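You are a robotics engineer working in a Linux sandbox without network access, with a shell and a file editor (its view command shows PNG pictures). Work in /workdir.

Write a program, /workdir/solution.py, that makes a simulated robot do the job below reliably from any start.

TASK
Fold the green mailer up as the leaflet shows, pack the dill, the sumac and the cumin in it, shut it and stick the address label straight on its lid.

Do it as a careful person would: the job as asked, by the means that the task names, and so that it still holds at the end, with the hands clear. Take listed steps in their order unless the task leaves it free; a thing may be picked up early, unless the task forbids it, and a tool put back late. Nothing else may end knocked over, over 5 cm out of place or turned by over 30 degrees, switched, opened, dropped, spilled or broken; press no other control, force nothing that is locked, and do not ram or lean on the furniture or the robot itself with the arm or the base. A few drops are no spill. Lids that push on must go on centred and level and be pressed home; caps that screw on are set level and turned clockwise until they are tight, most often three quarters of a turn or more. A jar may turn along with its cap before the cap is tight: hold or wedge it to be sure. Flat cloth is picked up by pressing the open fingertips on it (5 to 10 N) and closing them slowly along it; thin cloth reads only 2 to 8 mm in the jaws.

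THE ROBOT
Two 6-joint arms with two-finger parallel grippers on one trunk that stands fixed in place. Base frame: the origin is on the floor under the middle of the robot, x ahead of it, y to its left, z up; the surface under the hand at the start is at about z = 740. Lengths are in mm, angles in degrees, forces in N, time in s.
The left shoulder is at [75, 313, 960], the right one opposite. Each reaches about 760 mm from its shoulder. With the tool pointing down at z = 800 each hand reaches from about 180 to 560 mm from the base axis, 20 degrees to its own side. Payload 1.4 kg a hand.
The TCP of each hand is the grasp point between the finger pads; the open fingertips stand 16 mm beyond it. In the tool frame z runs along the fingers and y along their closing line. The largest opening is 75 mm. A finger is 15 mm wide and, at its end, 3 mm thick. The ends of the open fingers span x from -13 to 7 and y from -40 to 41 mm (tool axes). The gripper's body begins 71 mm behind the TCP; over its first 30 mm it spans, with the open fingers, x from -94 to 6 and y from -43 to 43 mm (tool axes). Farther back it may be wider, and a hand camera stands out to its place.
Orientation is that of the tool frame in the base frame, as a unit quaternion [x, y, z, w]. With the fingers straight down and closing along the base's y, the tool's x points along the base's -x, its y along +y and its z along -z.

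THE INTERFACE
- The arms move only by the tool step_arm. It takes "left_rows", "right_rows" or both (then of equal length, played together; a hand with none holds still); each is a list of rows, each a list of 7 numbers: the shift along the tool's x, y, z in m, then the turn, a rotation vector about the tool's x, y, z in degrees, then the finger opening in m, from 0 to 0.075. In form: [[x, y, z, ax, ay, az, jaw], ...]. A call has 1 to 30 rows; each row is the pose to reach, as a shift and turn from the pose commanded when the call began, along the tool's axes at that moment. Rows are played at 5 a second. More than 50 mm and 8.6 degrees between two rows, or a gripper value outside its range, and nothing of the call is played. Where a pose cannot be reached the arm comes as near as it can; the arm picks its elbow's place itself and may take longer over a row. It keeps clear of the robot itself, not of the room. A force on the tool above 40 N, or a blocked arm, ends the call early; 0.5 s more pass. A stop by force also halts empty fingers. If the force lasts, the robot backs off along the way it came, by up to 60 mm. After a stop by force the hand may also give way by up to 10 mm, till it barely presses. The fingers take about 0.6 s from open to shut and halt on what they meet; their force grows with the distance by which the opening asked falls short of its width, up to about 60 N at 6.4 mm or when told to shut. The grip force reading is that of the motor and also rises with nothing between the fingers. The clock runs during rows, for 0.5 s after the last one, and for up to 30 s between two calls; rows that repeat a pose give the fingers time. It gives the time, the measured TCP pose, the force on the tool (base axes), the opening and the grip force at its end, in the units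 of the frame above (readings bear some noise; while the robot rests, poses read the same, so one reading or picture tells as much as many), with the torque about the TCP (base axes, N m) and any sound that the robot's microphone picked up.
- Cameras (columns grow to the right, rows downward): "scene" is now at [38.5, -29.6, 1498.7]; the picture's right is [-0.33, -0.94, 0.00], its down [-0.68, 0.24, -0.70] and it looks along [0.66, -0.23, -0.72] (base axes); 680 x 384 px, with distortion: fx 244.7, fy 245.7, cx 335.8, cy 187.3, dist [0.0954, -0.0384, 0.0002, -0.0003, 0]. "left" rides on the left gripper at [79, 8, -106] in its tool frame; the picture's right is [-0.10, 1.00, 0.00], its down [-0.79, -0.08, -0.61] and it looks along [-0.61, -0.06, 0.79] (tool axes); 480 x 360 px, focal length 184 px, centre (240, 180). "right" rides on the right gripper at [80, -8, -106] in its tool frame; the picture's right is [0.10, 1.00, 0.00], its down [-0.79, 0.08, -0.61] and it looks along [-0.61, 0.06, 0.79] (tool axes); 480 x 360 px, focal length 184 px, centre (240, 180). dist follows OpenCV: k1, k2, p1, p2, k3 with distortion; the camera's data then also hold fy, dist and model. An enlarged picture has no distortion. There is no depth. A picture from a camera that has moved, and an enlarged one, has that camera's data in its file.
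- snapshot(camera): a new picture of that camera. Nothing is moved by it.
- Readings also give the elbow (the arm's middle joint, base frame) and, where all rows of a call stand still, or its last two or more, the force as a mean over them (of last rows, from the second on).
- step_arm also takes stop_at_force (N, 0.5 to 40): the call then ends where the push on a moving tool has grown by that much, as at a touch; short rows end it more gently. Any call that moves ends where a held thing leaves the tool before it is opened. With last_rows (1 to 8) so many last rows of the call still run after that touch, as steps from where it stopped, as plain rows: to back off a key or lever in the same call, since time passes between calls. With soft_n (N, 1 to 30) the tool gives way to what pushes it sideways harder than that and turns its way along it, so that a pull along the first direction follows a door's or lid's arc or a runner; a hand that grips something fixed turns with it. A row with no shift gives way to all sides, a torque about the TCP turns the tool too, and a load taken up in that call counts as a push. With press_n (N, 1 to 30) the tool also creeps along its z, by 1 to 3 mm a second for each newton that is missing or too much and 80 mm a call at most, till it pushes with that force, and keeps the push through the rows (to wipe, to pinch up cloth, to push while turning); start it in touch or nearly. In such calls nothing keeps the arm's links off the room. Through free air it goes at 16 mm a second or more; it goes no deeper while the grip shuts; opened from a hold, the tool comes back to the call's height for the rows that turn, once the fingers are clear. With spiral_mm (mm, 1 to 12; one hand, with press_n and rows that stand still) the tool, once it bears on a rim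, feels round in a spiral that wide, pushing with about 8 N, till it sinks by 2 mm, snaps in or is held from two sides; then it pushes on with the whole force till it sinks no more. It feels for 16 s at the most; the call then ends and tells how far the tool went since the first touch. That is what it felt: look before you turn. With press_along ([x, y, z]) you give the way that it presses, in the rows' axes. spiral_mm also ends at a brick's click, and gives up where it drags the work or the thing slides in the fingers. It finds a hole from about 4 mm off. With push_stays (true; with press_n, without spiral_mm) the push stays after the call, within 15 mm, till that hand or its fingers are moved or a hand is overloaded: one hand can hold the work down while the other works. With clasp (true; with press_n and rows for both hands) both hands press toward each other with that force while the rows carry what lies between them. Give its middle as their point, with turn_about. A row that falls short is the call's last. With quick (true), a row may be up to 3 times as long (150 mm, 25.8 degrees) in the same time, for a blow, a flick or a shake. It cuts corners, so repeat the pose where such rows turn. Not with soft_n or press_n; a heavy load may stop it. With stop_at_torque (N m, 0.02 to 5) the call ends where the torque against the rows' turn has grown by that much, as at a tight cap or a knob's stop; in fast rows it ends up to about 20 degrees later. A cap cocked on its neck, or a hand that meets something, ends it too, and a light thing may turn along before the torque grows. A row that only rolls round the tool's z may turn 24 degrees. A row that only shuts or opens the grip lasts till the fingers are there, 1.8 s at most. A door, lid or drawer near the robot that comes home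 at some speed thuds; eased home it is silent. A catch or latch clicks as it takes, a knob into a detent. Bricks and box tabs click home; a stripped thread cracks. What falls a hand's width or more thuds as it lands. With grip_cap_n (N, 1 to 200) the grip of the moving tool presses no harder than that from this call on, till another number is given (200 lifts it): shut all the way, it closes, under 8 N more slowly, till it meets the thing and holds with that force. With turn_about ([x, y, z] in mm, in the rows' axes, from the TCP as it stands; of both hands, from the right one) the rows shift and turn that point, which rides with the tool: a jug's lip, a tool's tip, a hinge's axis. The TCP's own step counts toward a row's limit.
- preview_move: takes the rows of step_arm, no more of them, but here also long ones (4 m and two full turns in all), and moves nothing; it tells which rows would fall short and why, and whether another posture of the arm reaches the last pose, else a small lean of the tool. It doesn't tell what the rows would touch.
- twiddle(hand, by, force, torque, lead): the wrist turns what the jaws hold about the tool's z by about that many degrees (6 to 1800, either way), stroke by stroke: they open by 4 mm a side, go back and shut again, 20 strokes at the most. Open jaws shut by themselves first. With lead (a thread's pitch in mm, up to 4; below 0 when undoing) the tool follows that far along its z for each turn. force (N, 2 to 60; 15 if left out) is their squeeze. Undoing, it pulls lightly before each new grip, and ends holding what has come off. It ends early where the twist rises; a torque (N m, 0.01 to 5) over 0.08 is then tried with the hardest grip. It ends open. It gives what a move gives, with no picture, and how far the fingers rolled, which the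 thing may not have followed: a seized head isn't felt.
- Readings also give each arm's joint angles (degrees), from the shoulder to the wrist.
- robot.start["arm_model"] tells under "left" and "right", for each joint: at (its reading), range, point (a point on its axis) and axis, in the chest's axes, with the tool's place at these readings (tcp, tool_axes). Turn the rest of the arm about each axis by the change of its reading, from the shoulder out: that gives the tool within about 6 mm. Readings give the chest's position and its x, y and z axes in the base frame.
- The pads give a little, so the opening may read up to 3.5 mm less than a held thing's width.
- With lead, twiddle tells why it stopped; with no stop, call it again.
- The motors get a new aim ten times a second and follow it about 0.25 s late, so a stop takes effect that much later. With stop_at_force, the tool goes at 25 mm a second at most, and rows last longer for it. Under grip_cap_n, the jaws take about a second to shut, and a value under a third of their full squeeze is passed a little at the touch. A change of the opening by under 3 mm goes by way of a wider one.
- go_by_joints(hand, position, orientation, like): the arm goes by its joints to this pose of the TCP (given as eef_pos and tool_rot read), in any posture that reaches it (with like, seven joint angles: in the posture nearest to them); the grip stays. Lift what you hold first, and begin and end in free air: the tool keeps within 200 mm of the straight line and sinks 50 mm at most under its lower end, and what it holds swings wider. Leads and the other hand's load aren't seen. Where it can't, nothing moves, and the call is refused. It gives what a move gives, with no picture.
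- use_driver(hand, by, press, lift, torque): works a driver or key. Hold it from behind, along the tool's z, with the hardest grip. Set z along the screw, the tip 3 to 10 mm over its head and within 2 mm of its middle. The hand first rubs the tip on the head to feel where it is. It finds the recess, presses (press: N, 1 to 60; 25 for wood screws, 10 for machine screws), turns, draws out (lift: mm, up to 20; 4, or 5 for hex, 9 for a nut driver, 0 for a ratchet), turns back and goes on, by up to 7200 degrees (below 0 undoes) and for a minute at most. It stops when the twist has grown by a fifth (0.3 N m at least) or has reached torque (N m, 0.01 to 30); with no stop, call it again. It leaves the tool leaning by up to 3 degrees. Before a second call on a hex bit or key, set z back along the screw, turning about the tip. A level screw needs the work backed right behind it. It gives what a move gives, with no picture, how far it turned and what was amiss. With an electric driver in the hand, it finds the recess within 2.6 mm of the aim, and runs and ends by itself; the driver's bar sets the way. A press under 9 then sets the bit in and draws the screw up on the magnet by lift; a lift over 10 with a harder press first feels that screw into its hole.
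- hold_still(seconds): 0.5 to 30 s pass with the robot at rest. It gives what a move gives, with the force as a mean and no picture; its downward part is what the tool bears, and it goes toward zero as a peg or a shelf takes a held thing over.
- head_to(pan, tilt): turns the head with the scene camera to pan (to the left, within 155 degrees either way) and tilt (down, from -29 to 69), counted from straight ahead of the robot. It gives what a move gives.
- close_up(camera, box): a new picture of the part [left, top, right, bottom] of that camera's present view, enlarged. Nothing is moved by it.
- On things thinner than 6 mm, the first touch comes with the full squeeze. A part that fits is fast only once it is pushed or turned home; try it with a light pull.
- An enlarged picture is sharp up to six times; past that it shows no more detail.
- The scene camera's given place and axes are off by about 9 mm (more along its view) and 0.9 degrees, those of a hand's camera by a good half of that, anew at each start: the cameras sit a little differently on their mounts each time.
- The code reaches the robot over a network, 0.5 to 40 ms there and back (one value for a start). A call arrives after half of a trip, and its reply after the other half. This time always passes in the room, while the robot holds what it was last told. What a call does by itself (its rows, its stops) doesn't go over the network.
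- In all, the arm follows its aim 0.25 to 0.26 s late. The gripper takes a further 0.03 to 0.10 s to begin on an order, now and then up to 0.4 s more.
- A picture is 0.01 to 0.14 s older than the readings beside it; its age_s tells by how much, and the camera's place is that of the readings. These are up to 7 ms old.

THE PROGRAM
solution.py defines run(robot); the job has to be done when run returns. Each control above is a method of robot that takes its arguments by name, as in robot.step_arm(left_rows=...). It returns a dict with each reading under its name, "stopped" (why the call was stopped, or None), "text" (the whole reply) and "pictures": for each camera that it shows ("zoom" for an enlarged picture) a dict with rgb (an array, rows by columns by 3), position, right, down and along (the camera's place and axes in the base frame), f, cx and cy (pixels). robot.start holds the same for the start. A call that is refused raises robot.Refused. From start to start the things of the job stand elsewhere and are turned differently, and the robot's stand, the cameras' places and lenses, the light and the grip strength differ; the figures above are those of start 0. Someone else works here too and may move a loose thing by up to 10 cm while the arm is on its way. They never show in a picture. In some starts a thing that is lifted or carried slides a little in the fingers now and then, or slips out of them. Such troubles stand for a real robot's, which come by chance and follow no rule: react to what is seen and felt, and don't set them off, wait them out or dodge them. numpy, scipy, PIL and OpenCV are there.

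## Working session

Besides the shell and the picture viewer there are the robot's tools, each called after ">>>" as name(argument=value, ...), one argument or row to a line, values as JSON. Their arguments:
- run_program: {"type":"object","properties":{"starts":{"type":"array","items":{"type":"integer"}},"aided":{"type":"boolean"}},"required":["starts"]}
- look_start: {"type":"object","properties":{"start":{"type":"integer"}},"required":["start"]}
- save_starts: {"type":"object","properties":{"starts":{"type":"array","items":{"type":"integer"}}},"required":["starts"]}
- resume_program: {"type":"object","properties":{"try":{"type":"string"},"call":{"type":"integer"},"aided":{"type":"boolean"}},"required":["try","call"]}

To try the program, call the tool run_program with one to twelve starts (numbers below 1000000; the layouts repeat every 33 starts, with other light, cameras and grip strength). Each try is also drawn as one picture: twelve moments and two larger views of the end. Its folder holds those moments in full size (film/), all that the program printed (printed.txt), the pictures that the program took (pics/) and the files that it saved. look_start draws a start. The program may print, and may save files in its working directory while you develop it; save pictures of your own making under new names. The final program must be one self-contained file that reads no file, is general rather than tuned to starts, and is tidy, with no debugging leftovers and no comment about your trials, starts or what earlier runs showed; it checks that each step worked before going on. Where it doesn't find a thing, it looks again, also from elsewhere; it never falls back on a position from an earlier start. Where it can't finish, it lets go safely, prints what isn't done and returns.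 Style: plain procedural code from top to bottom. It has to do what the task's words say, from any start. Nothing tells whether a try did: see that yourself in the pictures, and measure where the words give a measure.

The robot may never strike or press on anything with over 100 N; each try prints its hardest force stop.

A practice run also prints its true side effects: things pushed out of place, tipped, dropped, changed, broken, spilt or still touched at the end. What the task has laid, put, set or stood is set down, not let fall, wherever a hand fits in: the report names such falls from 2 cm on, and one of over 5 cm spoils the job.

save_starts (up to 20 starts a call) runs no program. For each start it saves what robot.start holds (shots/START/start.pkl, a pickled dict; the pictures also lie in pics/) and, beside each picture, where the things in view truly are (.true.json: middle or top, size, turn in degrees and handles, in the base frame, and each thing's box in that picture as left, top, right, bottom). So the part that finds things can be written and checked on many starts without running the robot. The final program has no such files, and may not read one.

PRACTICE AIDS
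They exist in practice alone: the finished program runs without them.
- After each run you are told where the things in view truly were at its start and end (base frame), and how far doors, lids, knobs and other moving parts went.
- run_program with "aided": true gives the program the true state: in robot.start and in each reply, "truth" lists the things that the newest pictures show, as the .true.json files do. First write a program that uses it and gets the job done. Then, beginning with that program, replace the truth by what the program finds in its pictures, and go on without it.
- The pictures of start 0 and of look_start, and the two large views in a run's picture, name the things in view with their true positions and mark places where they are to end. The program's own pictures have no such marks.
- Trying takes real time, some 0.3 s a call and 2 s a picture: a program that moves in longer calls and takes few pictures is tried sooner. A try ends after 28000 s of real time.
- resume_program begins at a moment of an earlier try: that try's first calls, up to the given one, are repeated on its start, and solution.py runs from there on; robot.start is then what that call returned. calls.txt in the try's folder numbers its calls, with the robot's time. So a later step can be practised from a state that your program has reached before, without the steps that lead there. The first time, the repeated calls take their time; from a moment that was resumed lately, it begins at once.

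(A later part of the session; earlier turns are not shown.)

View /tmp/m.png

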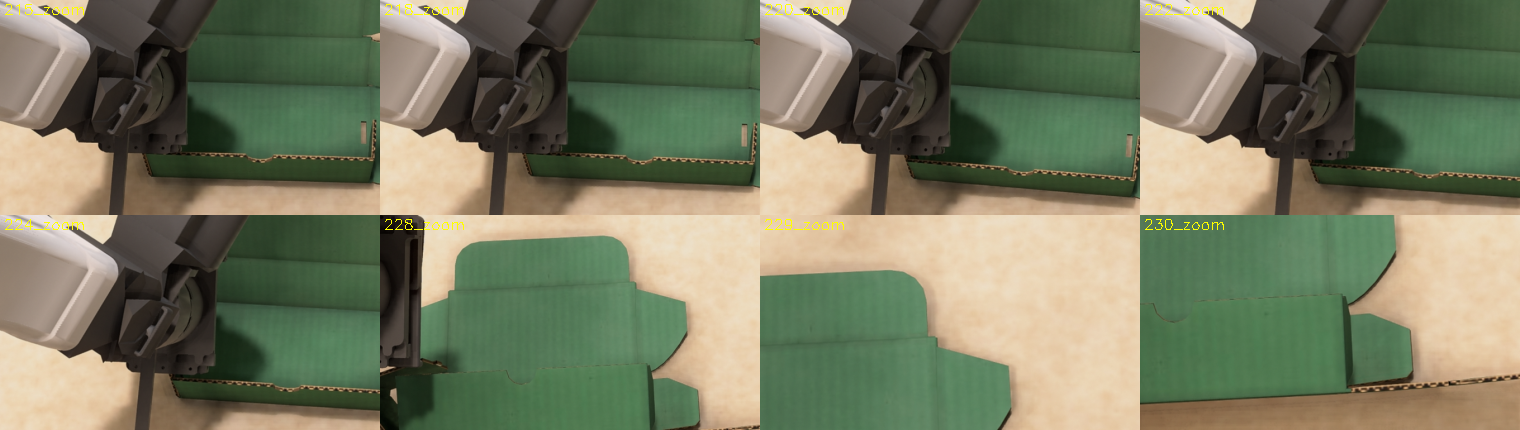

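```bash
cd /workdir && ls && wc -l src/*.py dev/*.py && cat src/p1_arm.py
```

```text
__pycache__
dev
pics
runs
shots
solution.py
src
start0
   169 src/aids.py
   285 src/p1_arm.py
   257 src/p2_see.py
    26 src/p3_box.py
    88 src/p4_ready.py
   315 src/p5_fold.py
    24 src/x.py
    12 dev/a1.py
    41 dev/a2.py
    42 dev/a3.py
    10 dev/a4.py
    21 dev/build.py
    54 dev/cal.py
     2 dev/calc.py
    46 dev/chk.py
   122 dev/ctl.py
    42 dev/ctl2.py
    25 dev/e1.py
    31 dev/e10.py
    32 dev/e11.py
    32 dev/e12.py
    22 dev/e13.py
    24 dev/e2.py
    35 dev/e3.py
    20 dev/e4.py
    19 dev/e5.py
    22 dev/e6.py
    21 dev/e7.py
    21 dev/e8.py
    29 dev/e9.py
    50 dev/fit0.py
    98 dev/geo.py
    24 dev/kin.py
    91 dev/lib0.py
    54 dev/mock.py
    18 dev/mock2.py
     5 dev/mockx.py
    14 dev/mont.py
    17 dev/off.py
    15 dev/t1.py
    22 dev/viz.py
  2297 total
"""Folds the green mailer, packs the three tins, shuts it and labels it.

Lengths are in mm, angles in degrees, forces in N. The box frame has its origin under the middle of
the mailer's base, X along the front wall to the robot's right, Y toward the lid and Z up.
"""
import re

import cv2
import numpy as np
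from scipy.optimize import least_squares
from scipy.spatial.transform import Rotation

LEFT, RIGHT = HANDS = ("left", "right")
TABLE = 740.0
UP = np.array([0.0, 0.0, 1.0])
JOINTS = [0, 1, 3, 4, 5, 6]
TIP = 16.0
GIVE = np.array([0.16, 0.15, 0.12, 0.8, 3.0, 3.8])  # degrees a joint yields for each N m
STICK = np.array([0.1, 0.25, 0.14, 1.3, 0.6, 0.5])  # degrees a moving joint trails by friction
S = {"carrying": False}  # what is known of the robot and the things


class Trouble(Exception):
    """A step of the job did not work."""


# ---------------------------------------------------------------- geometry

def sin(a):
    return np.sin(np.radians(a))


def cos(a):
    return np.cos(np.radians(a))


def unit(v):
    return np.asarray(v, float) / np.linalg.norm(v)


def wrap(a):
    return (a + 180) % 360 - 180


def cross(a, b):
    return np.array([a[1] * b[2] - a[2] * b[1], a[2] * b[0] - a[0] * b[2], a[0] * b[1] - a[1] * b[0]])


def turn(x, y, z):
    """The rotation matrix of a rotation vector."""
    return cv2.Rodrigues(np.radians([x, y, z]))[0]


def turn_of(R):
    return np.degrees(Rotation.from_matrix(R).as_rotvec())


def frame(place):
    """Origin and axes of a thing that lies on the table at (x, y, yaw)."""
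    return np.array([place[0], place[1], TABLE]), turn(0, 0, place[2])


def to_world(P, place=None):
    o, R = frame(S["box"] if place is None else place)
    return o + np.asarray(P, float) @ R.T


def to_box(P, place=None):
    o, R = frame(S["box"] if place is None else place)
    return (np.asarray(P, float) - o) @ R


# ---------------------------------------------------------------- the arms

def arm_model(start, hand):
    m = start["arm_model"][hand]
    C, o = np.array(start["chest axes"], float).T, np.array(start["chest position"], float)
    axes = Rotation.from_matrix(C @ np.array(m["tool_axes"]).T).as_matrix()
    return dict(at=np.array(m["at"])[JOINTS], range=np.array(m["range"])[JOINTS],
                point=np.array(m["point"])[JOINTS] @ C.T + o,
                axis=np.array([unit(a) for a in np.array(m["axis"])[JOINTS]]) @ C.T,
                tcp=C @ np.array(m["tcp"]) + o, axes=axes)


def chain(hand, q):
    """TCP, tool axes, joint points and joint axes as the motors tell them."""
    m = S["model"][hand]
    R, t, points, axes = np.eye(3), np.zeros(3), [], []
    for p, a, angle in zip(m["point"], m["axis"], q - m["at"]):
        points.append(R @ p + t)
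        axes.append(R @ a)
        Q = turn(*(a * angle))
        t, R = t + R @ (p - Q @ p), R @ Q
    return R @ m["tcp"] + t, R @ m["axes"], np.array(points), np.array(axes)


def true_chain(hand, q, cal=None):
    """The same, corrected for joint offsets, sag and the place of the arm's foot."""
    cal = S["cal"][hand] if cal is None else cal
    p, R, points, axes = chain(hand, q)
    masses = np.array([(points[2] + points[3]) / 2, (points[3] + points[4]) / 2, points[5], p + R @ [-38, 0, -95]])
    weights = np.array([0.98, 0.47, 0.4, 0.7]) * 9.81e-3
    q = q + cal[:6]
    for k, usual in enumerate((4.8, 0.3, 0.0)):
        lever = weights[k:] @ (masses[k:] - points[k + 2])
        q[k + 2] += cal[18 + k] * (lever[0] * axes[k + 2][1] - lever[1] * axes[k + 2][0] - usual)
    p, R, points, axes = chain(hand, q)
    G, foot = turn(*cal[9:12]), points[0]
    return foot + G @ (p - foot) + cal[6:9], G @ R, (points - foot) @ G.T + foot + cal[6:9], axes @ G.T


def solve(hand, tip, R, q):
    """Joint angles that bring the point between the fingertips to tip, and what is left of the error."""
    low, high = S["model"][hand]["range"].T + [[2], [-2]]
    low[2] = 15
    for _ in range(50):
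        p, Q, points, axes = true_chain(hand, q)
        p = p + TIP * Q[:, 2]
        error = np.r_[tip - p, 150 * np.radians(turn_of(R @ Q.T))]
        if np.linalg.norm(error) < 0.1:
            break
        J = np.vstack([np.cross(axes, p - points).T, 150 * axes.T])
        d = np.degrees(np.linalg.solve(J.T @ J + 25 * np.eye(6), J.T @ error))
        q = np.clip(q + d * min(1, 15 / (np.abs(d).max() + 1e-9)), low, high)
    return q, np.linalg.norm(error)


def joints(hand):
    return np.array(S["reply"][hand + "_joint angles"], float)[JOINTS]


def reading(hand):
    reply = S["reply"]
    return np.array(reply[hand + "_eef_pos"], float), Rotation.from_quat(reply[hand + "_tool_rot"]).as_matrix()


def where(hand):
    """The point between the fingertips and the tool axes, as they truly are."""
    q = joints(hand)
    p, R = true_chain(hand, q)[:2]
    return p + TIP * R[:, 2] + reading(hand)[0] - chain(hand, q)[0], R


def opening(hand):
    return S["reply"][hand + "_opening"]


def force(hand):
    return np.array(S["reply"][hand + "_wrist_force"], float)


def take_over(hand, jaw):
    """Goes on from the measured pose, as the robot does after a stop."""
    S["sent"][hand] = reading(hand)
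    S["aim"][hand] = (*where(hand), jaw, np.zeros(3))
    S["q"][hand] = joints(hand)
    S["lead"][hand] = np.zeros(6)
    S["bias"][hand] = np.zeros(3)


def grip_axes(camera, lean_x=0, lean_y=0):
    """Tool axes in the box frame: the camera's side lies at that azimuth, the hand's top leans toward X and Y."""
    x = np.array([cos(camera), sin(camera), 0])
    return turn(-lean_y, lean_x, 0) @ np.column_stack([x, cross(-UP, x), -UP])


def pose(P, Q, jaw, push=(0, 0, 0), place=None):
    """An aim for a hand, given in the box frame: fingertips at P, axes Q, and the force it is to exert."""
    o, R = frame(S["box"] if place is None else place)
    return o + R @ np.asarray(P, float), R @ Q, jaw, R @ np.asarray(push, float)


def changed(hand, shift=(0, 0, 0), jaw=None, push=None):
    """The hand's present aim, shifted along the box axes or with another opening or push."""
    tip, R, old_jaw, old_push = S["aim"][hand]
    B = frame(S["box"])[1]
    return (tip + B @ np.asarray(shift, float), R, old_jaw if jaw is None else jaw,
            old_push if push is None else B @ np.asarray(push, float))


def between(a, b, t):
    R = a[1] @ turn(*(turn_of(a[1].T @ b[1]) * t))
    return a[0] + (b[0] - a[0]) * t, R, a[2] + (b[2] - a[2]) * t, a[3] + (b[3] - a[3]) * t


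def rows_needed(a, b, step):
    angle = np.linalg.norm(turn_of(a[1].T @ b[1]))
    return int(np.ceil(max(0.5, np.linalg.norm(b[0] - a[0]) / step, angle / 6, np.linalg.norm(b[3] - a[3]) / 5)))


def command(hand, aim):
    """The pose to send so that the soft, sticky arm comes to this aim."""
    tip, R, _, push = aim
    q, miss = solve(hand, tip + S["bias"][hand], R, S["q"][hand])
    note_miss(hand, tip, q, miss)
    if miss > 12:
        raise Trouble(f"a pose is out of the {hand} arm's reach")
    _, _, points, axes = true_chain(hand, q)
    S["lead"][hand] = np.clip(S["lead"][hand] + np.clip(2 * (q - S["q"][hand]), -1.2, 1.2), -STICK, STICK)
    S["q"][hand] = q
    return chain(hand, q + S["lead"][hand] + GIVE * (np.cross(axes, tip - points) @ push) / 1000)[:2]


def send(plan, hands, options):
    """Sends the first rows of a plan in one call. Gives the rows that are left."""
    first, sent = plan[0], S["sent"]
    n = 1 + int(max(max(np.linalg.norm(first[hand][0] - sent[hand][0]) / 49,
                        np.linalg.norm(turn_of(sent[hand][1].T @ first[hand][1])) / 8.5) for hand in hands))
    plan = [{hand: between((*sent[hand], first[hand][2], 0), first[hand], (i + 1) / n) for hand in hands}
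            for i in range(n)] + plan[1:]
    call = {}
    for hand in hands:
        p0, R0 = sent[hand]
        call[hand + "_rows"] = [[*(R0.T @ (p - p0) / 1000), *turn_of(R0.T @ R), float(np.clip(jaw, 0, 75)) / 1000]
                                for p, R, jaw, _ in (row[hand] for row in plan[:30])]
        sent[hand] = plan[:30][-1][hand][:2]
    reply = S["reply"] = S["robot"].step_arm(**call, **options)
    note_reply(reply)
    if not reply["stopped"] and "out of reach" not in reply["text"]:
        return plan[30:]
    slipped = re.search(r"row (\d+).*held thing left", reply["stopped"] or "")
    for hand in hands:
        sent[hand] = reading(hand)
    if slipped and not S["carrying"]:
        return plan[int(slipped[1]):] or plan[-1:]
    for hand in hands:
        take_over(hand, plan[:30][-1][hand][2])
    raise Trouble("a move was stopped")


def move(step=35, **options):
    """Takes the hands through lists of aims (left=, right=) together."""
    paths = {hand: options.pop(hand) for hand in HANDS if hand in options}
    now, plan = {hand: S["aim"][hand] for hand in paths}, []
    last = {hand: (*S["sent"][hand], now[hand][2], 0) for hand in paths}
    for k in range(max(len(path) for path in paths.values())):
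        goal = {hand: path[min(k, len(path) - 1)] for hand, path in paths.items()}
        n = max(rows_needed(now[hand], goal[hand], step) for hand in paths)
        for i in range(n):
            aims = {hand: between(now[hand], goal[hand], (i + 1) / n) for hand in paths}
            row = {hand: (*command(hand, aim), aim[2], 0) for hand, aim in aims.items()}
            parts = 1 + int(max(max(np.linalg.norm(row[hand][0] - last[hand][0]) / 49,
                                    np.linalg.norm(turn_of(last[hand][1].T @ row[hand][1])) / 8.5) for hand in paths))
            plan += [{hand: between(last[hand], row[hand], (j + 1) / parts) for hand in paths} for j in range(parts)]
            last = row
        now = goal
    for hand in paths:
        jaw = S["aim"][hand][2]
        for row in plan[:-1]:
            jaw = row[hand][2] if abs(row[hand][2] - jaw) > 3.1 else jaw
            row[hand] = (*row[hand][:2], jaw, 0)
    while plan:
        plan = send(plan, list(paths), options)
    S["aim"].update(now)


def trim(hand, within=1.2):
    """Corrects what a hand in free air is still off its aim."""
    for _ in range(3):
        error = S["aim"][hand][0] - where(hand)[0]
        if np.abs(error).max() < within:
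            break
        S["bias"][hand] = np.clip(S["bias"][hand] + 0.8 * error, -12, 12)
        move(**{hand: [S["aim"][hand]]})


def press_on(hand, limit):
    """Adds to a loaded hand's push, up to limit, what it takes to bring it the rest of the way to its aim."""
    tip, R, jaw, push = S["aim"][hand]
    _, _, points, axes = true_chain(hand, S["q"][hand])
    J = np.cross(axes, tip - points)
    give = J.T @ (np.radians(GIVE)[:, None] * J) / 1000 + 0.8 * np.eye(3)
    push = push + np.linalg.solve(give, tip - where(hand)[0])
    move(**{hand: [(tip, R, jaw, push * min(1, limit / np.linalg.norm(push)))]})


def travel(**paths):
    """A move through free air."""
    for hand in paths:
        S["bias"][hand] = np.zeros(3)
    return move(step=45, **paths)


def wait(seconds):
    S["reply"] = S["robot"].hold_still(seconds=seconds)
```

```bash
cd /workdir && cat src/p3_box.py src/p5_fold.py src/aids.py src/x.py
```

```text
# ---------------------------------------------------------------- the mailer's panels

# For each panel: the panel that it hangs on, a point of the crease in the flat blank, and the crease's direction.
CREASES = {"front": ("base", (0, -46.5), (-1, 0, 0)), "back": ("base", (0, 46.5), (1, 0, 0)),
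           "lid": ("back", (0, 99), (1, 0, 0)), "tuck": ("lid", (0, 188), (1, 0, 0))}
for _hand, _side in ((LEFT, -1), (RIGHT, 1)):
    for _name, _parent, _x in (("front ear", "front", 89.5), ("back ear", "back", 89.5), ("outer", "base", 93),
                               ("top", _hand + " outer", 145.7), ("inner", _hand + " top", 152.8), ("wing", "lid", 81.7)):
        CREASES[_hand + " " + _name] = (_parent, (_side * _x, 0), (0, -_side, 0))


def panel(fold, name):
    """Shift and turn that take a panel from the flat blank to where these crease angles put it."""
    if name == "base":
        return np.zeros(3), np.eye(3)
    parent, (x, y), axis = CREASES[name]
    p, R = panel(fold, parent)
    Q, o = turn(*np.multiply(axis, fold.get(name, 0))), np.array([x, y, CARD / 2])
    return p + R @ (o - Q @ o), R @ Q


def on(fold, name, P):
    p, R = panel(fold, name)
    return p + np.asarray(P, float) @ R.T


# ---------------------------------------------------------------- folding

STOP = 136  # the creases of the walls go no farther


def fingertip(P, Q, push=(0, 0, 0), place=None):
    """An aim that puts the lowest corner of the shut fingertips at the height of P."""
    corners = np.array([(x, y, 0) for x in (-7, 5) for y in (-3, 3)]) @ Q.T
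    return pose(np.asarray(P, float) - corners[:, 2].min() * UP, Q, 0, push, place)


def drag_aim(hand, place, z, push):
    P = to_world([SIDE[hand] * 122, 0, z], place)
    Q = own_axes(hand, 0, 12, -np.clip((P[0] - 390) / 8, 0, 22))
    return fingertip([0, 0, z], Q, SQUARE.T @ push, [P[0], P[1], -90])


def drag(goal):
    """Slides the blank over the table with both hands' fingertips pressed on its side walls."""
    held, none, down = S["box"], np.zeros(3), -10 * UP
    travel(**{hand: [drag_aim(hand, held, z, none) for z in (110, 14)] for hand in HANDS})
    move(step=6, **{hand: [drag_aim(hand, held, CARD, none), drag_aim(hand, held, CARD, down)] for hand in HANDS})
    for _ in range(4):
        error, path = goal - S["box"], {}
        if (np.abs(error) < [3, 10, 2]).all():
            break
        for hand in HANDS:
            way = drag_aim(hand, held + error, CARD, none)[0] - drag_aim(hand, held, CARD, none)[0]
            pull = 3.5 * way / max(np.linalg.norm(way), 12)
            path[hand] = [drag_aim(hand, held + error * t, CARD, down + pull) for t in (0, 0.33, 0.67, 1, 1)]
        move(step=10, **path)
        held, S["box"] = held + error, goal
        locate()
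        log("dragged", S["box"] - goal)
    feet = {hand: np.r_[where(hand)[0][:2], S["aim"][hand][0][2]] for hand in HANDS}
    move(step=25, **{hand: [(feet[hand] + z * UP, S["aim"][hand][1], 0, push) for z, push in ((0, down), (4, none), (60, none))]
                     for hand in HANDS})
    locate()
    rq("off", *HANDS)


def edge_at(y):
    return S["edge"][0] + S["edge"][1] * y


def square_blank():
    """Lays the blank square to the robot, with its front wall over the table's edge."""
    y = np.clip(S["box"][1], -40, 40)
    goal = np.array([max(min(edge_at(y) + 68, 345), edge_at(y) + 25), y, -90 - np.degrees(S["edge"][1])])
    log("edge", S["edge"], "goal", goal)
    drag(goal)


def peak_for(rest):
    """How far a crease has to be bent and held to stay at rest."""
    return 18 + rest / 0.66


def lever_aim(angle, loaded, x=-52):
    """The left hand's slanted finger under the tuck flap, with the back wall at that angle."""
    fold = {"back": angle, "lid": loaded * np.interp(angle, [0, 25, 100], [0, 11, 6])}
    P = on(fold, "tuck", [x, 200, -5 - 18 * max(0, cos(angle + 14))])
    far = np.clip((to_world(P)[0] - 545) / 2.5, 0, 16)
    return pose(P, grip_axes(-90, -55, -far), 0, 2 * loaded * panel(fold, "tuck")[1][:, 2])


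def lever_lid(start, peak):
    """Bends the back wall to peak by the tuck flap, lets it spring back and draws the finger out."""
    move(step=18, left=[lever_aim(angle, 1) for angle in np.linspace(start, peak, 9)])
    wait(4)
    rq("peak", *HANDS); peek(); scene_zoom(to_world([0, 50, 20]), 50); angs()
    low = 0.66 * (peak - 18) - 10
    move(step=25, left=[lever_aim(angle, 0) for angle in np.linspace(peak, low, 6)] + [lever_aim(low, 0, -150)])


def raise_lid():
    """Tips the blank over the table's edge, gets a finger under the tuck flap and lifts the back wall by it."""
    edge = edge_at(S["box"][1]) - S["box"][0]
    spot, press = np.array([25, max(edge - 22, -91), CARD]), grip_axes(0, 5, 18 if S["box"][0] < 330 else 0)
    beside = lever_aim(16, 0, -150)
    travel(right=[fingertip(spot + z * UP, press) for z in (60, 10)],
           left=[(beside[0] + 70 * UP, *beside[1:]), beside])
    trim(RIGHT)
    move(step=2.5, right=[fingertip(spot, press), fingertip(spot + [0, 1, -0.38 * (edge - spot[1])], press)])
    rq("tipped", RIGHT)
    move(step=25, left=[lever_aim(16, 0)])
    move(step=5, right=[fingertip(spot + 14 * UP, press)])
    spot, pin = np.array([55, max(5, edge + 48), CARD]), grip_axes(0, 33, 0)
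    move(right=[fingertip(spot + z * UP, pin) for z in (55, 25)])
    move(step=5, right=[fingertip(spot, pin), fingertip(spot, pin, -22 * UP)])
    locate()
    rq("pinned", *HANDS)
    lever_lid(20, 80)
    move(step=20, right=[fingertip(spot, pin), fingertip(spot + [20, -10, 60], pin)])
    locate()
    rq("raised", *HANDS)


def working_place():
    y = np.clip(S["box"][1], -40, 40)
    return np.array([max(372, edge_at(y) + 50), y, -90])


def move_back():
    drag(working_place())


def wall_grip(x, tilt, angle, jaw, lean, push=(0, 0, 0), out=0):
    """A hand on the front wall, which stands at angle to the table while the base is tipped back by tilt."""
    crease = np.array([x, 46.5 - 93 * cos(tilt), CARD / 2 + 93 * sin(tilt)])
    Q = turn(90 - angle, 0, 0) @ grip_axes(0 if lean > 0 else 180, lean)
    return pose(crease + 24 * np.array([0, -cos(angle), sin(angle)]) - out * Q[:, 2], Q, jaw, push)


def raise_front():
    """Presses the lid down, which lifts the front wall off the table, takes that wall and folds it up."""
    tilt, press = S["fold"]["back"], own_axes(LEFT, -20, 20, -15)
    lid = [fingertip(on({"back": angle}, "lid", [-25, 128, CARD + gap]), press)
           for angle, gap in ((tilt, 60), (tilt, 14), *((a, 1) for a in np.linspace(tilt, 0, 5)))]
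    travel(left=lid[:2], right=[pose([120, -70, 190], grip_axes(0, 10, -20), 70)])
    move(step=10, left=lid[2:] + [fingertip([-25, 128, CARD], press, -8 * UP)])
    rq("pressed", LEFT); peek()
    start = max(tilt, 56)
    grip = wall_grip(40, tilt, tilt, 70, 5)[0], wall_grip(40, tilt, start, 70, 5)[1], 70, np.zeros(3)
    travel(right=[(grip[0] - 55 * grip[1][:, 2], *grip[1:])])
    move(step=15, right=[grip])
    move(right=[changed(RIGHT, jaw=jaw) for jaw in (50, 30, 15, 0, 0)])
    rq("gripped", *HANDS); peek()
    move(step=25, left=[fingertip([-25, 128, CARD], press), fingertip([-60, 120, 60], press), fingertip([-190, 60, 110], press)])
    move(step=10, right=[wall_grip(40, tilt * (1 - t), start + (80 - start) * t, 0, 5, -5 * t * UP) for t in np.linspace(0.1, 1, 6)])
    rq("down", RIGHT)
    move(right=[wall_grip(40, 0, angle, 0, 5, -9 * UP) for angle in (85, 95, 105, 110)])
    wait(3)
    rq("over", RIGHT); peek()
    move(right=[wall_grip(40, 0, angle, 0, 5, -4 * UP) for angle in (100, 85, 75)])
    move(right=[wall_grip(40, 0, 75, jaw, 5) for jaw in (30, 60)] + [wall_grip(40, 0, 75, 60, 5, out=45)])
    locate()
    rq("let", RIGHT)


def touching(P, normal, Q, push=0):
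    """An aim that brings the shut fingertips against a panel at its point P and pushes along the normal."""
    corners = np.array([(x, y, 0) for x in (-7, 5) for y in (-3, 3)]) @ Q.T
    return pose(P - (corners @ normal).max() * normal, Q, 0, push * normal)


def crease_front():
    """The left hand pins the base while the right lays the front wall far over it."""
    spot, pin, Q = np.array([-35, 16, CARD]), own_axes(LEFT, -90, 30, -8), own_axes(RIGHT, 0, 30, -8)

    def aim(angle, push, gap=0):
        fold = {"front": angle}
        return touching(on(fold, "front", [30, -87, -gap]), panel(fold, "front")[1][:, 2], Q, push)

    start, peak = S["fold"]["front"], STOP + 6
    behind = aim(start, 0, 22)
    travel(left=[fingertip(spot + z * UP, pin) for z in (90, 14)], right=[(behind[0] + 70 * UP, *behind[1:]), behind])
    move(step=5, left=[fingertip(spot, pin), fingertip(spot, pin, -24 * UP)])
    rq("pinned", *HANDS)
    move(step=10, right=[aim(a, np.interp(a, [start, 110], [0, 7.5])) for a in np.linspace(start, peak, 10)])
    wait(4)
    rq("creased", *HANDS); peek()
    move(step=15, right=[aim(a, 0) for a in np.linspace(peak, 80, 5)] + [aim(80, 0, 10)])
    move(step=25, left=[fingertip(spot + d, pin) for d in ([0, 0, 0], [0, 0, 65], [-150, -20, 110])],
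         right=[changed(RIGHT, d) for d in ([0, 0, 0], [20, 0, 70], [120, 20, 90])])
    locate()
    rq("let", *HANDS)


def crease_back():
    """The right hand holds the right flap down while the left lays the lid far over the base."""
    Q, start = grip_axes(-90), S["fold"]["back"] - 10
    beside = lever_aim(start, 0, -150)
    travel(right=[pose([182, 15, z], Q, 34) for z in (110, 16)], left=[(beside[0] + 30 * UP, *beside[1:]), beside])
    move(step=6, right=[pose([182, 15, CARD], Q, 34), pose([182, 15, CARD], Q, 34, -24 * UP)])
    move(step=25, left=[lever_aim(start, 0)])
    rq("held", *HANDS)
    lever_lid(start + 5, STOP + 5)
    see("back")
    tip, R = S["aim"][LEFT][:2]
    move(step=35, right=[pose(P, Q, 34) for P in ([182, 15, CARD], [185, 0, 60], [185, -50, 110])],
         left=[changed(LEFT, [-50, 0, 0]), changed(LEFT, [-50, -60, -10]), pose([-185, -50, 110], own_axes(LEFT, -60, 20, -10), 0)])
    locate()
    rq("let", *HANDS); see("back")


def front_grip(hand, jaw, x=60, z=26, push=0):
    """A hand astride the upright front wall."""
    return pose([SIDE[hand] * x, -46.5, z], own_axes(hand, 0, 28, -2), jaw, -push * UP)


def hold_front(hand, x=60):
    """Takes the front wall and presses the mailer on the table with it."""
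    travel(**{hand: [front_grip(hand, 45, x + 25, 100), front_grip(hand, 45, x + 12, 62)]})
    move(step=15, **{hand: [front_grip(hand, 45, x)]})
    trim(hand)
    move(**{hand: [front_grip(hand, jaw, x) for jaw in (25, 10, 0, 0)] + [front_grip(hand, 0, x, push=14)]})
    locate()
    rq("hold", hand)


def let_go(hand):
    move(**{hand: [changed(hand, push=(0, 0, 0))] + [changed(hand, jaw=jaw, push=(0, 0, 0)) for jaw in (20, 40, 40)]})
    move(step=25, **{hand: [changed(hand, [SIDE[hand] * x, 0, z]) for x, z in ((15, 50), (80, 80))]})


# How the pushing hand is held (camera, lean outward, lean to the lid) as an ear turns from -10 to 150 degrees.
EAR_TOOL = {"back": [(-90, 38, 8), (-90, 42, -5), (-85, 42, -24), (-40, 37, -27), (-5, 33, -24), (0, 28, -24)],
            "front": [(10, 22, -18), (10, 28, -15), (0, 32, -14), (0, 36, -8), (0, 38, 0), (0, 38, 0)]}


def ear_aim(hand, wall, angle, push=0, gap=0):
    name = f"{hand} {wall} ear"
    fold = {wall: S["fold"][wall], name: angle}
    tool = [np.interp(angle, np.linspace(-10, 150, 6), column) for column in np.transpose(EAR_TOOL[wall])]
    P = on(fold, name, [SIDE[hand] * 118, 62 if wall == "back" else -60, -gap])
    return touching(P, panel(fold, name)[1][:, 2], own_axes(hand, *tool), push)


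def fold_ear(hand, wall):
    start, peak = S["fold"].get(f"{hand} {wall} ear", 0), 140 if wall == "back" else 133
    behind = ear_aim(hand, wall, start, gap=20)
    out = to_world([SIDE[hand], 0, 0]) - to_world([0, 0, 0])
    travel(**{hand: [(behind[0] + 45 * out + z * UP, *behind[1:]) for z in (80, 10)] + [behind]})
    trim(hand)
    rq("behind", hand)
    move(step=10, **{hand: [ear_aim(hand, wall, a, 2.5) for a in np.linspace(start, 86, 6)]})
    rq("half", hand); peek()
    move(step=10, **{hand: [ear_aim(hand, wall, a, 2.5) for a in np.linspace(86, peak, 6)[1:]]})
    wait(3)
    rq("peak", *HANDS); peek()
    move(step=20, **{hand: [ear_aim(hand, wall, a) for a in np.linspace(peak, 70, 4)]})
    move(step=30, **{hand: [changed(hand, [SIDE[hand] * x, 0, z]) for x, z in ((30, 10), (70, 80))]})
    locate()
    rq("let", hand)


def other(hand):
    return LEFT if hand == RIGHT else RIGHT


def fold_ears(hand):
    hold_front(other(hand))
    for wall in ("back", "front"):
        fold_ear(hand, wall)
    let_go(other(hand))
    locate()


def right_ears():
    fold_ears(RIGHT)


def left_ears():
    fold_ears(LEFT)


def side_aim(hand, P, lean, jaw, push=(0, 0)):
    """The hand at a side wall with the tip of its upper finger at P, which is given as (outward, up)."""
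    Q = own_axes(hand, -90, lean, -np.interp(lean, [0, 37, 50], [24, 22, 10]))
    across = Q[:, 1] * np.sign(Q[0, 1]) * SIDE[hand]
    return pose([SIDE[hand] * P[0], -12, P[1]] + across * jaw / 2, Q, jaw, [SIDE[hand] * push[0], 0, push[1]])


def flap_aim(hand, angle, load):
    """The upper finger under the straight side flap, which stands at angle."""
    P = np.array([93, 1.4]) + 96 * np.array([cos(angle), sin(angle)]) + 4 * np.array([sin(angle), -cos(angle)])
    P[1] = max(P[1], 6)
    return side_aim(hand, P, 50, np.interp(angle, [20, 75], [0, 56]), load * np.array([-sin(angle), cos(angle)]))


def roll_aim(hand, roll, load):
    """The upper finger on the inner wall, rolled over by that angle, and the lower one beside the outer wall."""
    fold = {"right outer": 90, "right top": min(roll, 90), "right inner": max(roll - 90, 0)}
    P = on(fold, "right inner", [189, 0, -np.interp(roll, [0, 40], [2, 0])])[::2]
    knots = [0, 30, 60, 90, 120, 150, 180]
    lean, jaw = (np.interp(roll, knots, v) for v in ([50, 50, 46, 37, 21, 6, 0], [56, 62, 67, 60, 46, 29, 9]))
    return side_aim(hand, P, lean, jaw, load * np.array([-max(cos(roll), 0), -sin(roll)]))


def roll_side(hand):
    holder = other(hand)
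    hold_front(holder)
    grip = front_grip(holder, 0)
    travel(**{hand: [side_aim(hand, (215, 90), 40, 0), side_aim(hand, (222, 25), 50, 0), side_aim(hand, (222, 7), 50, 0)]})
    move(step=10, **{holder: [grip, pose([SIDE[holder] * 60, -53, 52], own_axes(holder, 0, 28, -16), 0)]})
    rq("lifted", *HANDS)
    move(step=10, **{hand: [flap_aim(hand, 0, 0)]})
    move(step=8, **{holder: [grip, front_grip(holder, 0, push=16)], hand: [flap_aim(hand, 8, 1), flap_aim(hand, 12, 2)]})
    rq("under", *HANDS); peek((SIDE[hand] * 100, 0, 30), 130)
    move(step=12, **{hand: [flap_aim(hand, a, 2) for a in np.linspace(20, 90, 8)]})
    locate()
    rq("up", *HANDS)
    move(step=6, **{hand: [roll_aim(hand, r, 4.5) for r in np.linspace(0, 180, 19)]})
    rq("rolled", *HANDS); peek((SIDE[hand] * 80, 0, 40), 90)


def roll_left():
    roll_side(LEFT)


def click_left():
    hand, holder = LEFT, RIGHT
    for jaw, dz in ((9, -4), (5.5, 0), (5.5, -4), (0, 0), (0, -4)):
        move(step=2, **{hand: [changed(hand, [0, 0, dz], jaw=jaw)]})
        rq("press", hand); peek((SIDE[hand] * 80, 0, 40), 90)
    mark("pinched")
    move(**{hand: [changed(hand, jaw=jaw) for jaw in (12, 20, 30)]})
    rq("open", hand); peek((SIDE[hand] * 80, 0, 40), 90)


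STEPS = [wake_up, survey, calibrate_arms, square_blank, raise_lid, move_back, raise_front, crease_front, crease_back,
         right_ears, left_ears, roll_left, click_left]


# ---------------------------------------------------------------- practice aids (not in the final program)
import pickle, base64, zlib, builtins, time as _time
np.set_printoptions(precision=1, suppress=True, linewidth=220)
DEV = dict(calls=0, truth={}, t0=_time.process_time())


def log(*a):
    with open('log.txt', 'a') as f:
        builtins.print(*[round(float(x), 1) if isinstance(x, (float, np.floating)) else x for x in a], file=f)


class Counted:
    def __init__(self, robot):
        self.r = robot; self.start = robot.start; self.Refused = robot.Refused
        self.keep(robot.start)

    def keep(self, reply):
        t = reply.get('truth')
        if t:
            t = t['things'] if isinstance(t, dict) else t
            DEV['fresh'] = {x['name'] for x in t}
            DEV['truth'].update({x['name']: x for x in t})

    def __getattr__(self, name):
        def call(**k):
            try:
                reply = getattr(self.r, name)(**k)
            except self.Refused as e:
                log('REFUSED', name, str(e)[:200]); raise
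            DEV['calls'] += 1
            self.keep(reply)
            for line in reply.get('text', '').split('\n'):
                if name in ('step_arm', 'hold_still') and line and not line.startswith(('clock', 'left_', 'right_', 'chest', 'head', 'left joints', 'right joints', 'stops so far', 'truth')):
                    log('  #%d TEXT' % DEV['calls'], line[:200])
            return reply
        return call


def note_miss(hand, tip, q, miss):
    if miss > 1.5 and DEV.get('lastmiss') != DEV['calls']:
        DEV['lastmiss'] = DEV['calls']
        log('UNREACH', hand, to_box(tip), q, miss)


def note_reply(reply):
    if reply['stopped']:
        log('  #%d STOPPED' % DEV['calls'], reply['stopped'])


def note_picture(reply):
    pass


def short(name):
    n = name.replace('green mailer ', '')
    return {'lid': 'lid', 'tuck flap': 'tuck', 'left lid wing': 'lwg', 'right lid wing': 'rwg'}.get(n) or ''.join(w[0] for w in n.split())


def true_angles():
    return {short(k): v['now'] for k, v in DEV['truth'].items() if 'now' in v}


def true_box():
    m = DEV['truth'].get('green mailer')
    return m and np.array([*m['centre'][:2], m['yaw']])


def fmt(v, d=0):
    return '[' + ' '.join('%g' % (round(float(x), d) + 0) for x in v) + ']'


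def angs(tag=''):
    m = DEV['truth'].get('green mailer')
    if not m or 'dev_frame' not in S:
        return
    off = true_place() - S['box']; last = DEV.setdefault('last', {}); out = []
    for k, v in true_angles().items():
        if abs(v - last.get(k, 0)) > 1.4:
            last[k] = v; out.append('%s=%.0f' % (k, v))
    off = np.r_[turn(0, 0, -S['box'][2])[:2, :2] @ off[:2], off[2]]
    if np.abs(true_place() - last.get('box', 0)).max() > 2.5:
        last['box'] = true_place(); out.append('box' + fmt(true_place()))
    if np.abs(off).max() > 1.6: out.append('off' + fmt(off))
    if m['tilt'] > 1 or m['centre'][2] > 742.5: out.append('z%g tilt%g' % (m['centre'][2] - 741, m['tilt']))
    if out: log('    ', tag, *out)


def rq(tag, *hands):
    B = frame(S['box'])[1]; out = []
    for h in hands:
        tip, R = where(h); aim = S['aim'][h]; rot = B.T @ turn_of(R @ aim[1].T)
        out += [h[0].upper() + fmt(to_box(tip)), 'e' + fmt(B.T @ (tip - aim[0])), 'F' + fmt(B.T @ force(h))]
        if np.abs(rot).max() > 2: out.append('r' + fmt(rot))
        if opening(h) > 0.5: out.append('op%.1f g%.0f' % (opening(h), S['reply'][h + '_grip_force']))
    log('#%d t%.0f' % (DEV['calls'], S['reply']['clock']), tag, *out)
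    angs()


def see(*names):
    """Small zooms that make the truth of these panels fresh."""
    mid = {'front': (0, -72), 'back': (0, 72), 'lid': (0, 143), 'tuck': (0, 210), 'front ear': (108, -72), 'back ear': (108, 72), 'wing': (100, 145), 'outer': (120, 0), 'top': (149, 0), 'inner': (178, 0)}
    for n in names:
        x, y = mid[n.replace('left ', '').replace('right ', '')]
        scene_zoom(to_world(on(S['fold'], n, [-x if 'left' in n else x, y, 0])), 65)
    locate(); angs()


def peek(P=(0, 20, 40), radius=110):
    scene_zoom(to_world(P), radius); angs()


def hpeek(hand):
    S['robot'].snapshot(camera=hand)


def mark(name):
    state = {k: v for k, v in S.items() if k != 'robot'}
    if 'wide' in state: state['wide'] = dict(state['wide'], rgb=np.zeros_like(state['wide']['rgb']))
    state['reply'] = {k: v for k, v in state['reply'].items() if k not in ('pictures', 'truth', 'text')}
    pickle.dump((DEV['calls'], base64.b64encode(zlib.compress(pickle.dumps((state, DEV['truth'])))).decode()), open('mark_%s.pkl' % name, 'wb'))
    log('=== MARK', name, DEV['calls'], 't%.0f' % S['reply']['clock'])


def dev_run(robot, stages, resume=None):
    if resume:
        DEV['calls'] = resume[0]
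        state, DEV['truth'] = pickle.loads(zlib.decompress(base64.b64decode(resume[1])))
        DEV['fresh'] = set()
        S.update(state)
    S['robot'] = Counted(robot)
    try:
        for stage in stages:
            stage()
            mark(stage.__name__)
    except Trouble as t:
        log('TROUBLE', t); angs(); peek()
    except Exception:
        import traceback; log(traceback.format_exc()[-900:])


def note_frame():
    t = true_box()
    if t is not None:
        S['dev_frame'] = (t, S['box'].copy())
    log('frame', S['box'], 'true', t, 'head', S['head'], 'edge', S['edge'][0], S['edge'][1] * 57)


def mine(P):
    t, m = S['dev_frame']
    return to_world(to_box(P, t), m)


def true_place():
    t = true_box()
    return np.r_[mine([t[0], t[1], TABLE])[:2], t[2] - S['dev_frame'][0][2] + S['dev_frame'][1][2]]


LONG = {'fw': 'front', 'bw': 'back', 'lid': 'lid', 'tuck': 'tuck'}
for _h in HANDS:
    for _a, _b in (('fe', 'front ear'), ('be', 'back ear'), ('ow', 'outer'), ('wt', 'top'), ('iw', 'inner'), ('wg', 'wing')):
        LONG[_h[0] + _a] = _h + ' ' + _b


def locate():
    if 'dev_frame' in S:
        S['box'] = true_place()
        S['fold'].update({LONG[k]: v for k, v in true_angles().items()})
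def behind_wall(hand, angle, x=68, push=0):
    fold = {"back": angle}
    n = panel(fold, "back")[1][:, 2]
    return touching(on(fold, "back", [SIDE[hand] * x, 78, 0]), n, own_axes(hand, -90, 52, np.clip(98 - angle, 0, 20)), push)


def exp():
    hand, holder = LEFT, RIGHT
    tip, R, jaw, push = S["aim"][hand]
    move(step=5, left=[(tip + 6 * UP + np.array([-4, 0, 0]), turn(0, -6, 0) @ R, 10, push)])
    let_go(holder); locate()
    rq("free", hand); peek((-60, 0, 40), 90)
    a = behind_wall(holder, 50, 150)
    travel(right=[(a[0] + np.array([-30, -40, 60]), *a[1:]), a, behind_wall(holder, 50)])
    for angle in (80, 92):
        move(step=6, right=[behind_wall(holder, angle, push=2)])
        rq("wall", *HANDS); peek((-60, 0, 40), 90)
    for jaw, dz in ((9, -4), (6, -3)):
        move(step=2, **{hand: [changed(hand, [0, 0, dz], jaw=jaw)]})
        rq("press", hand); peek((SIDE[hand] * 80, 0, 40), 90)
    move(**{hand: [changed(hand, jaw=jaw) for jaw in (12, 20, 30)]})
    move(step=25, **{hand: [changed(hand, d) for d in ([0, -25, 50], [SIDE[hand] * 90, -40, 90])]})
    move(step=15, right=[behind_wall(holder, 55), a])
    rq("open", hand); peek((-60, 0, 40), 90); see("back", "front")
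```

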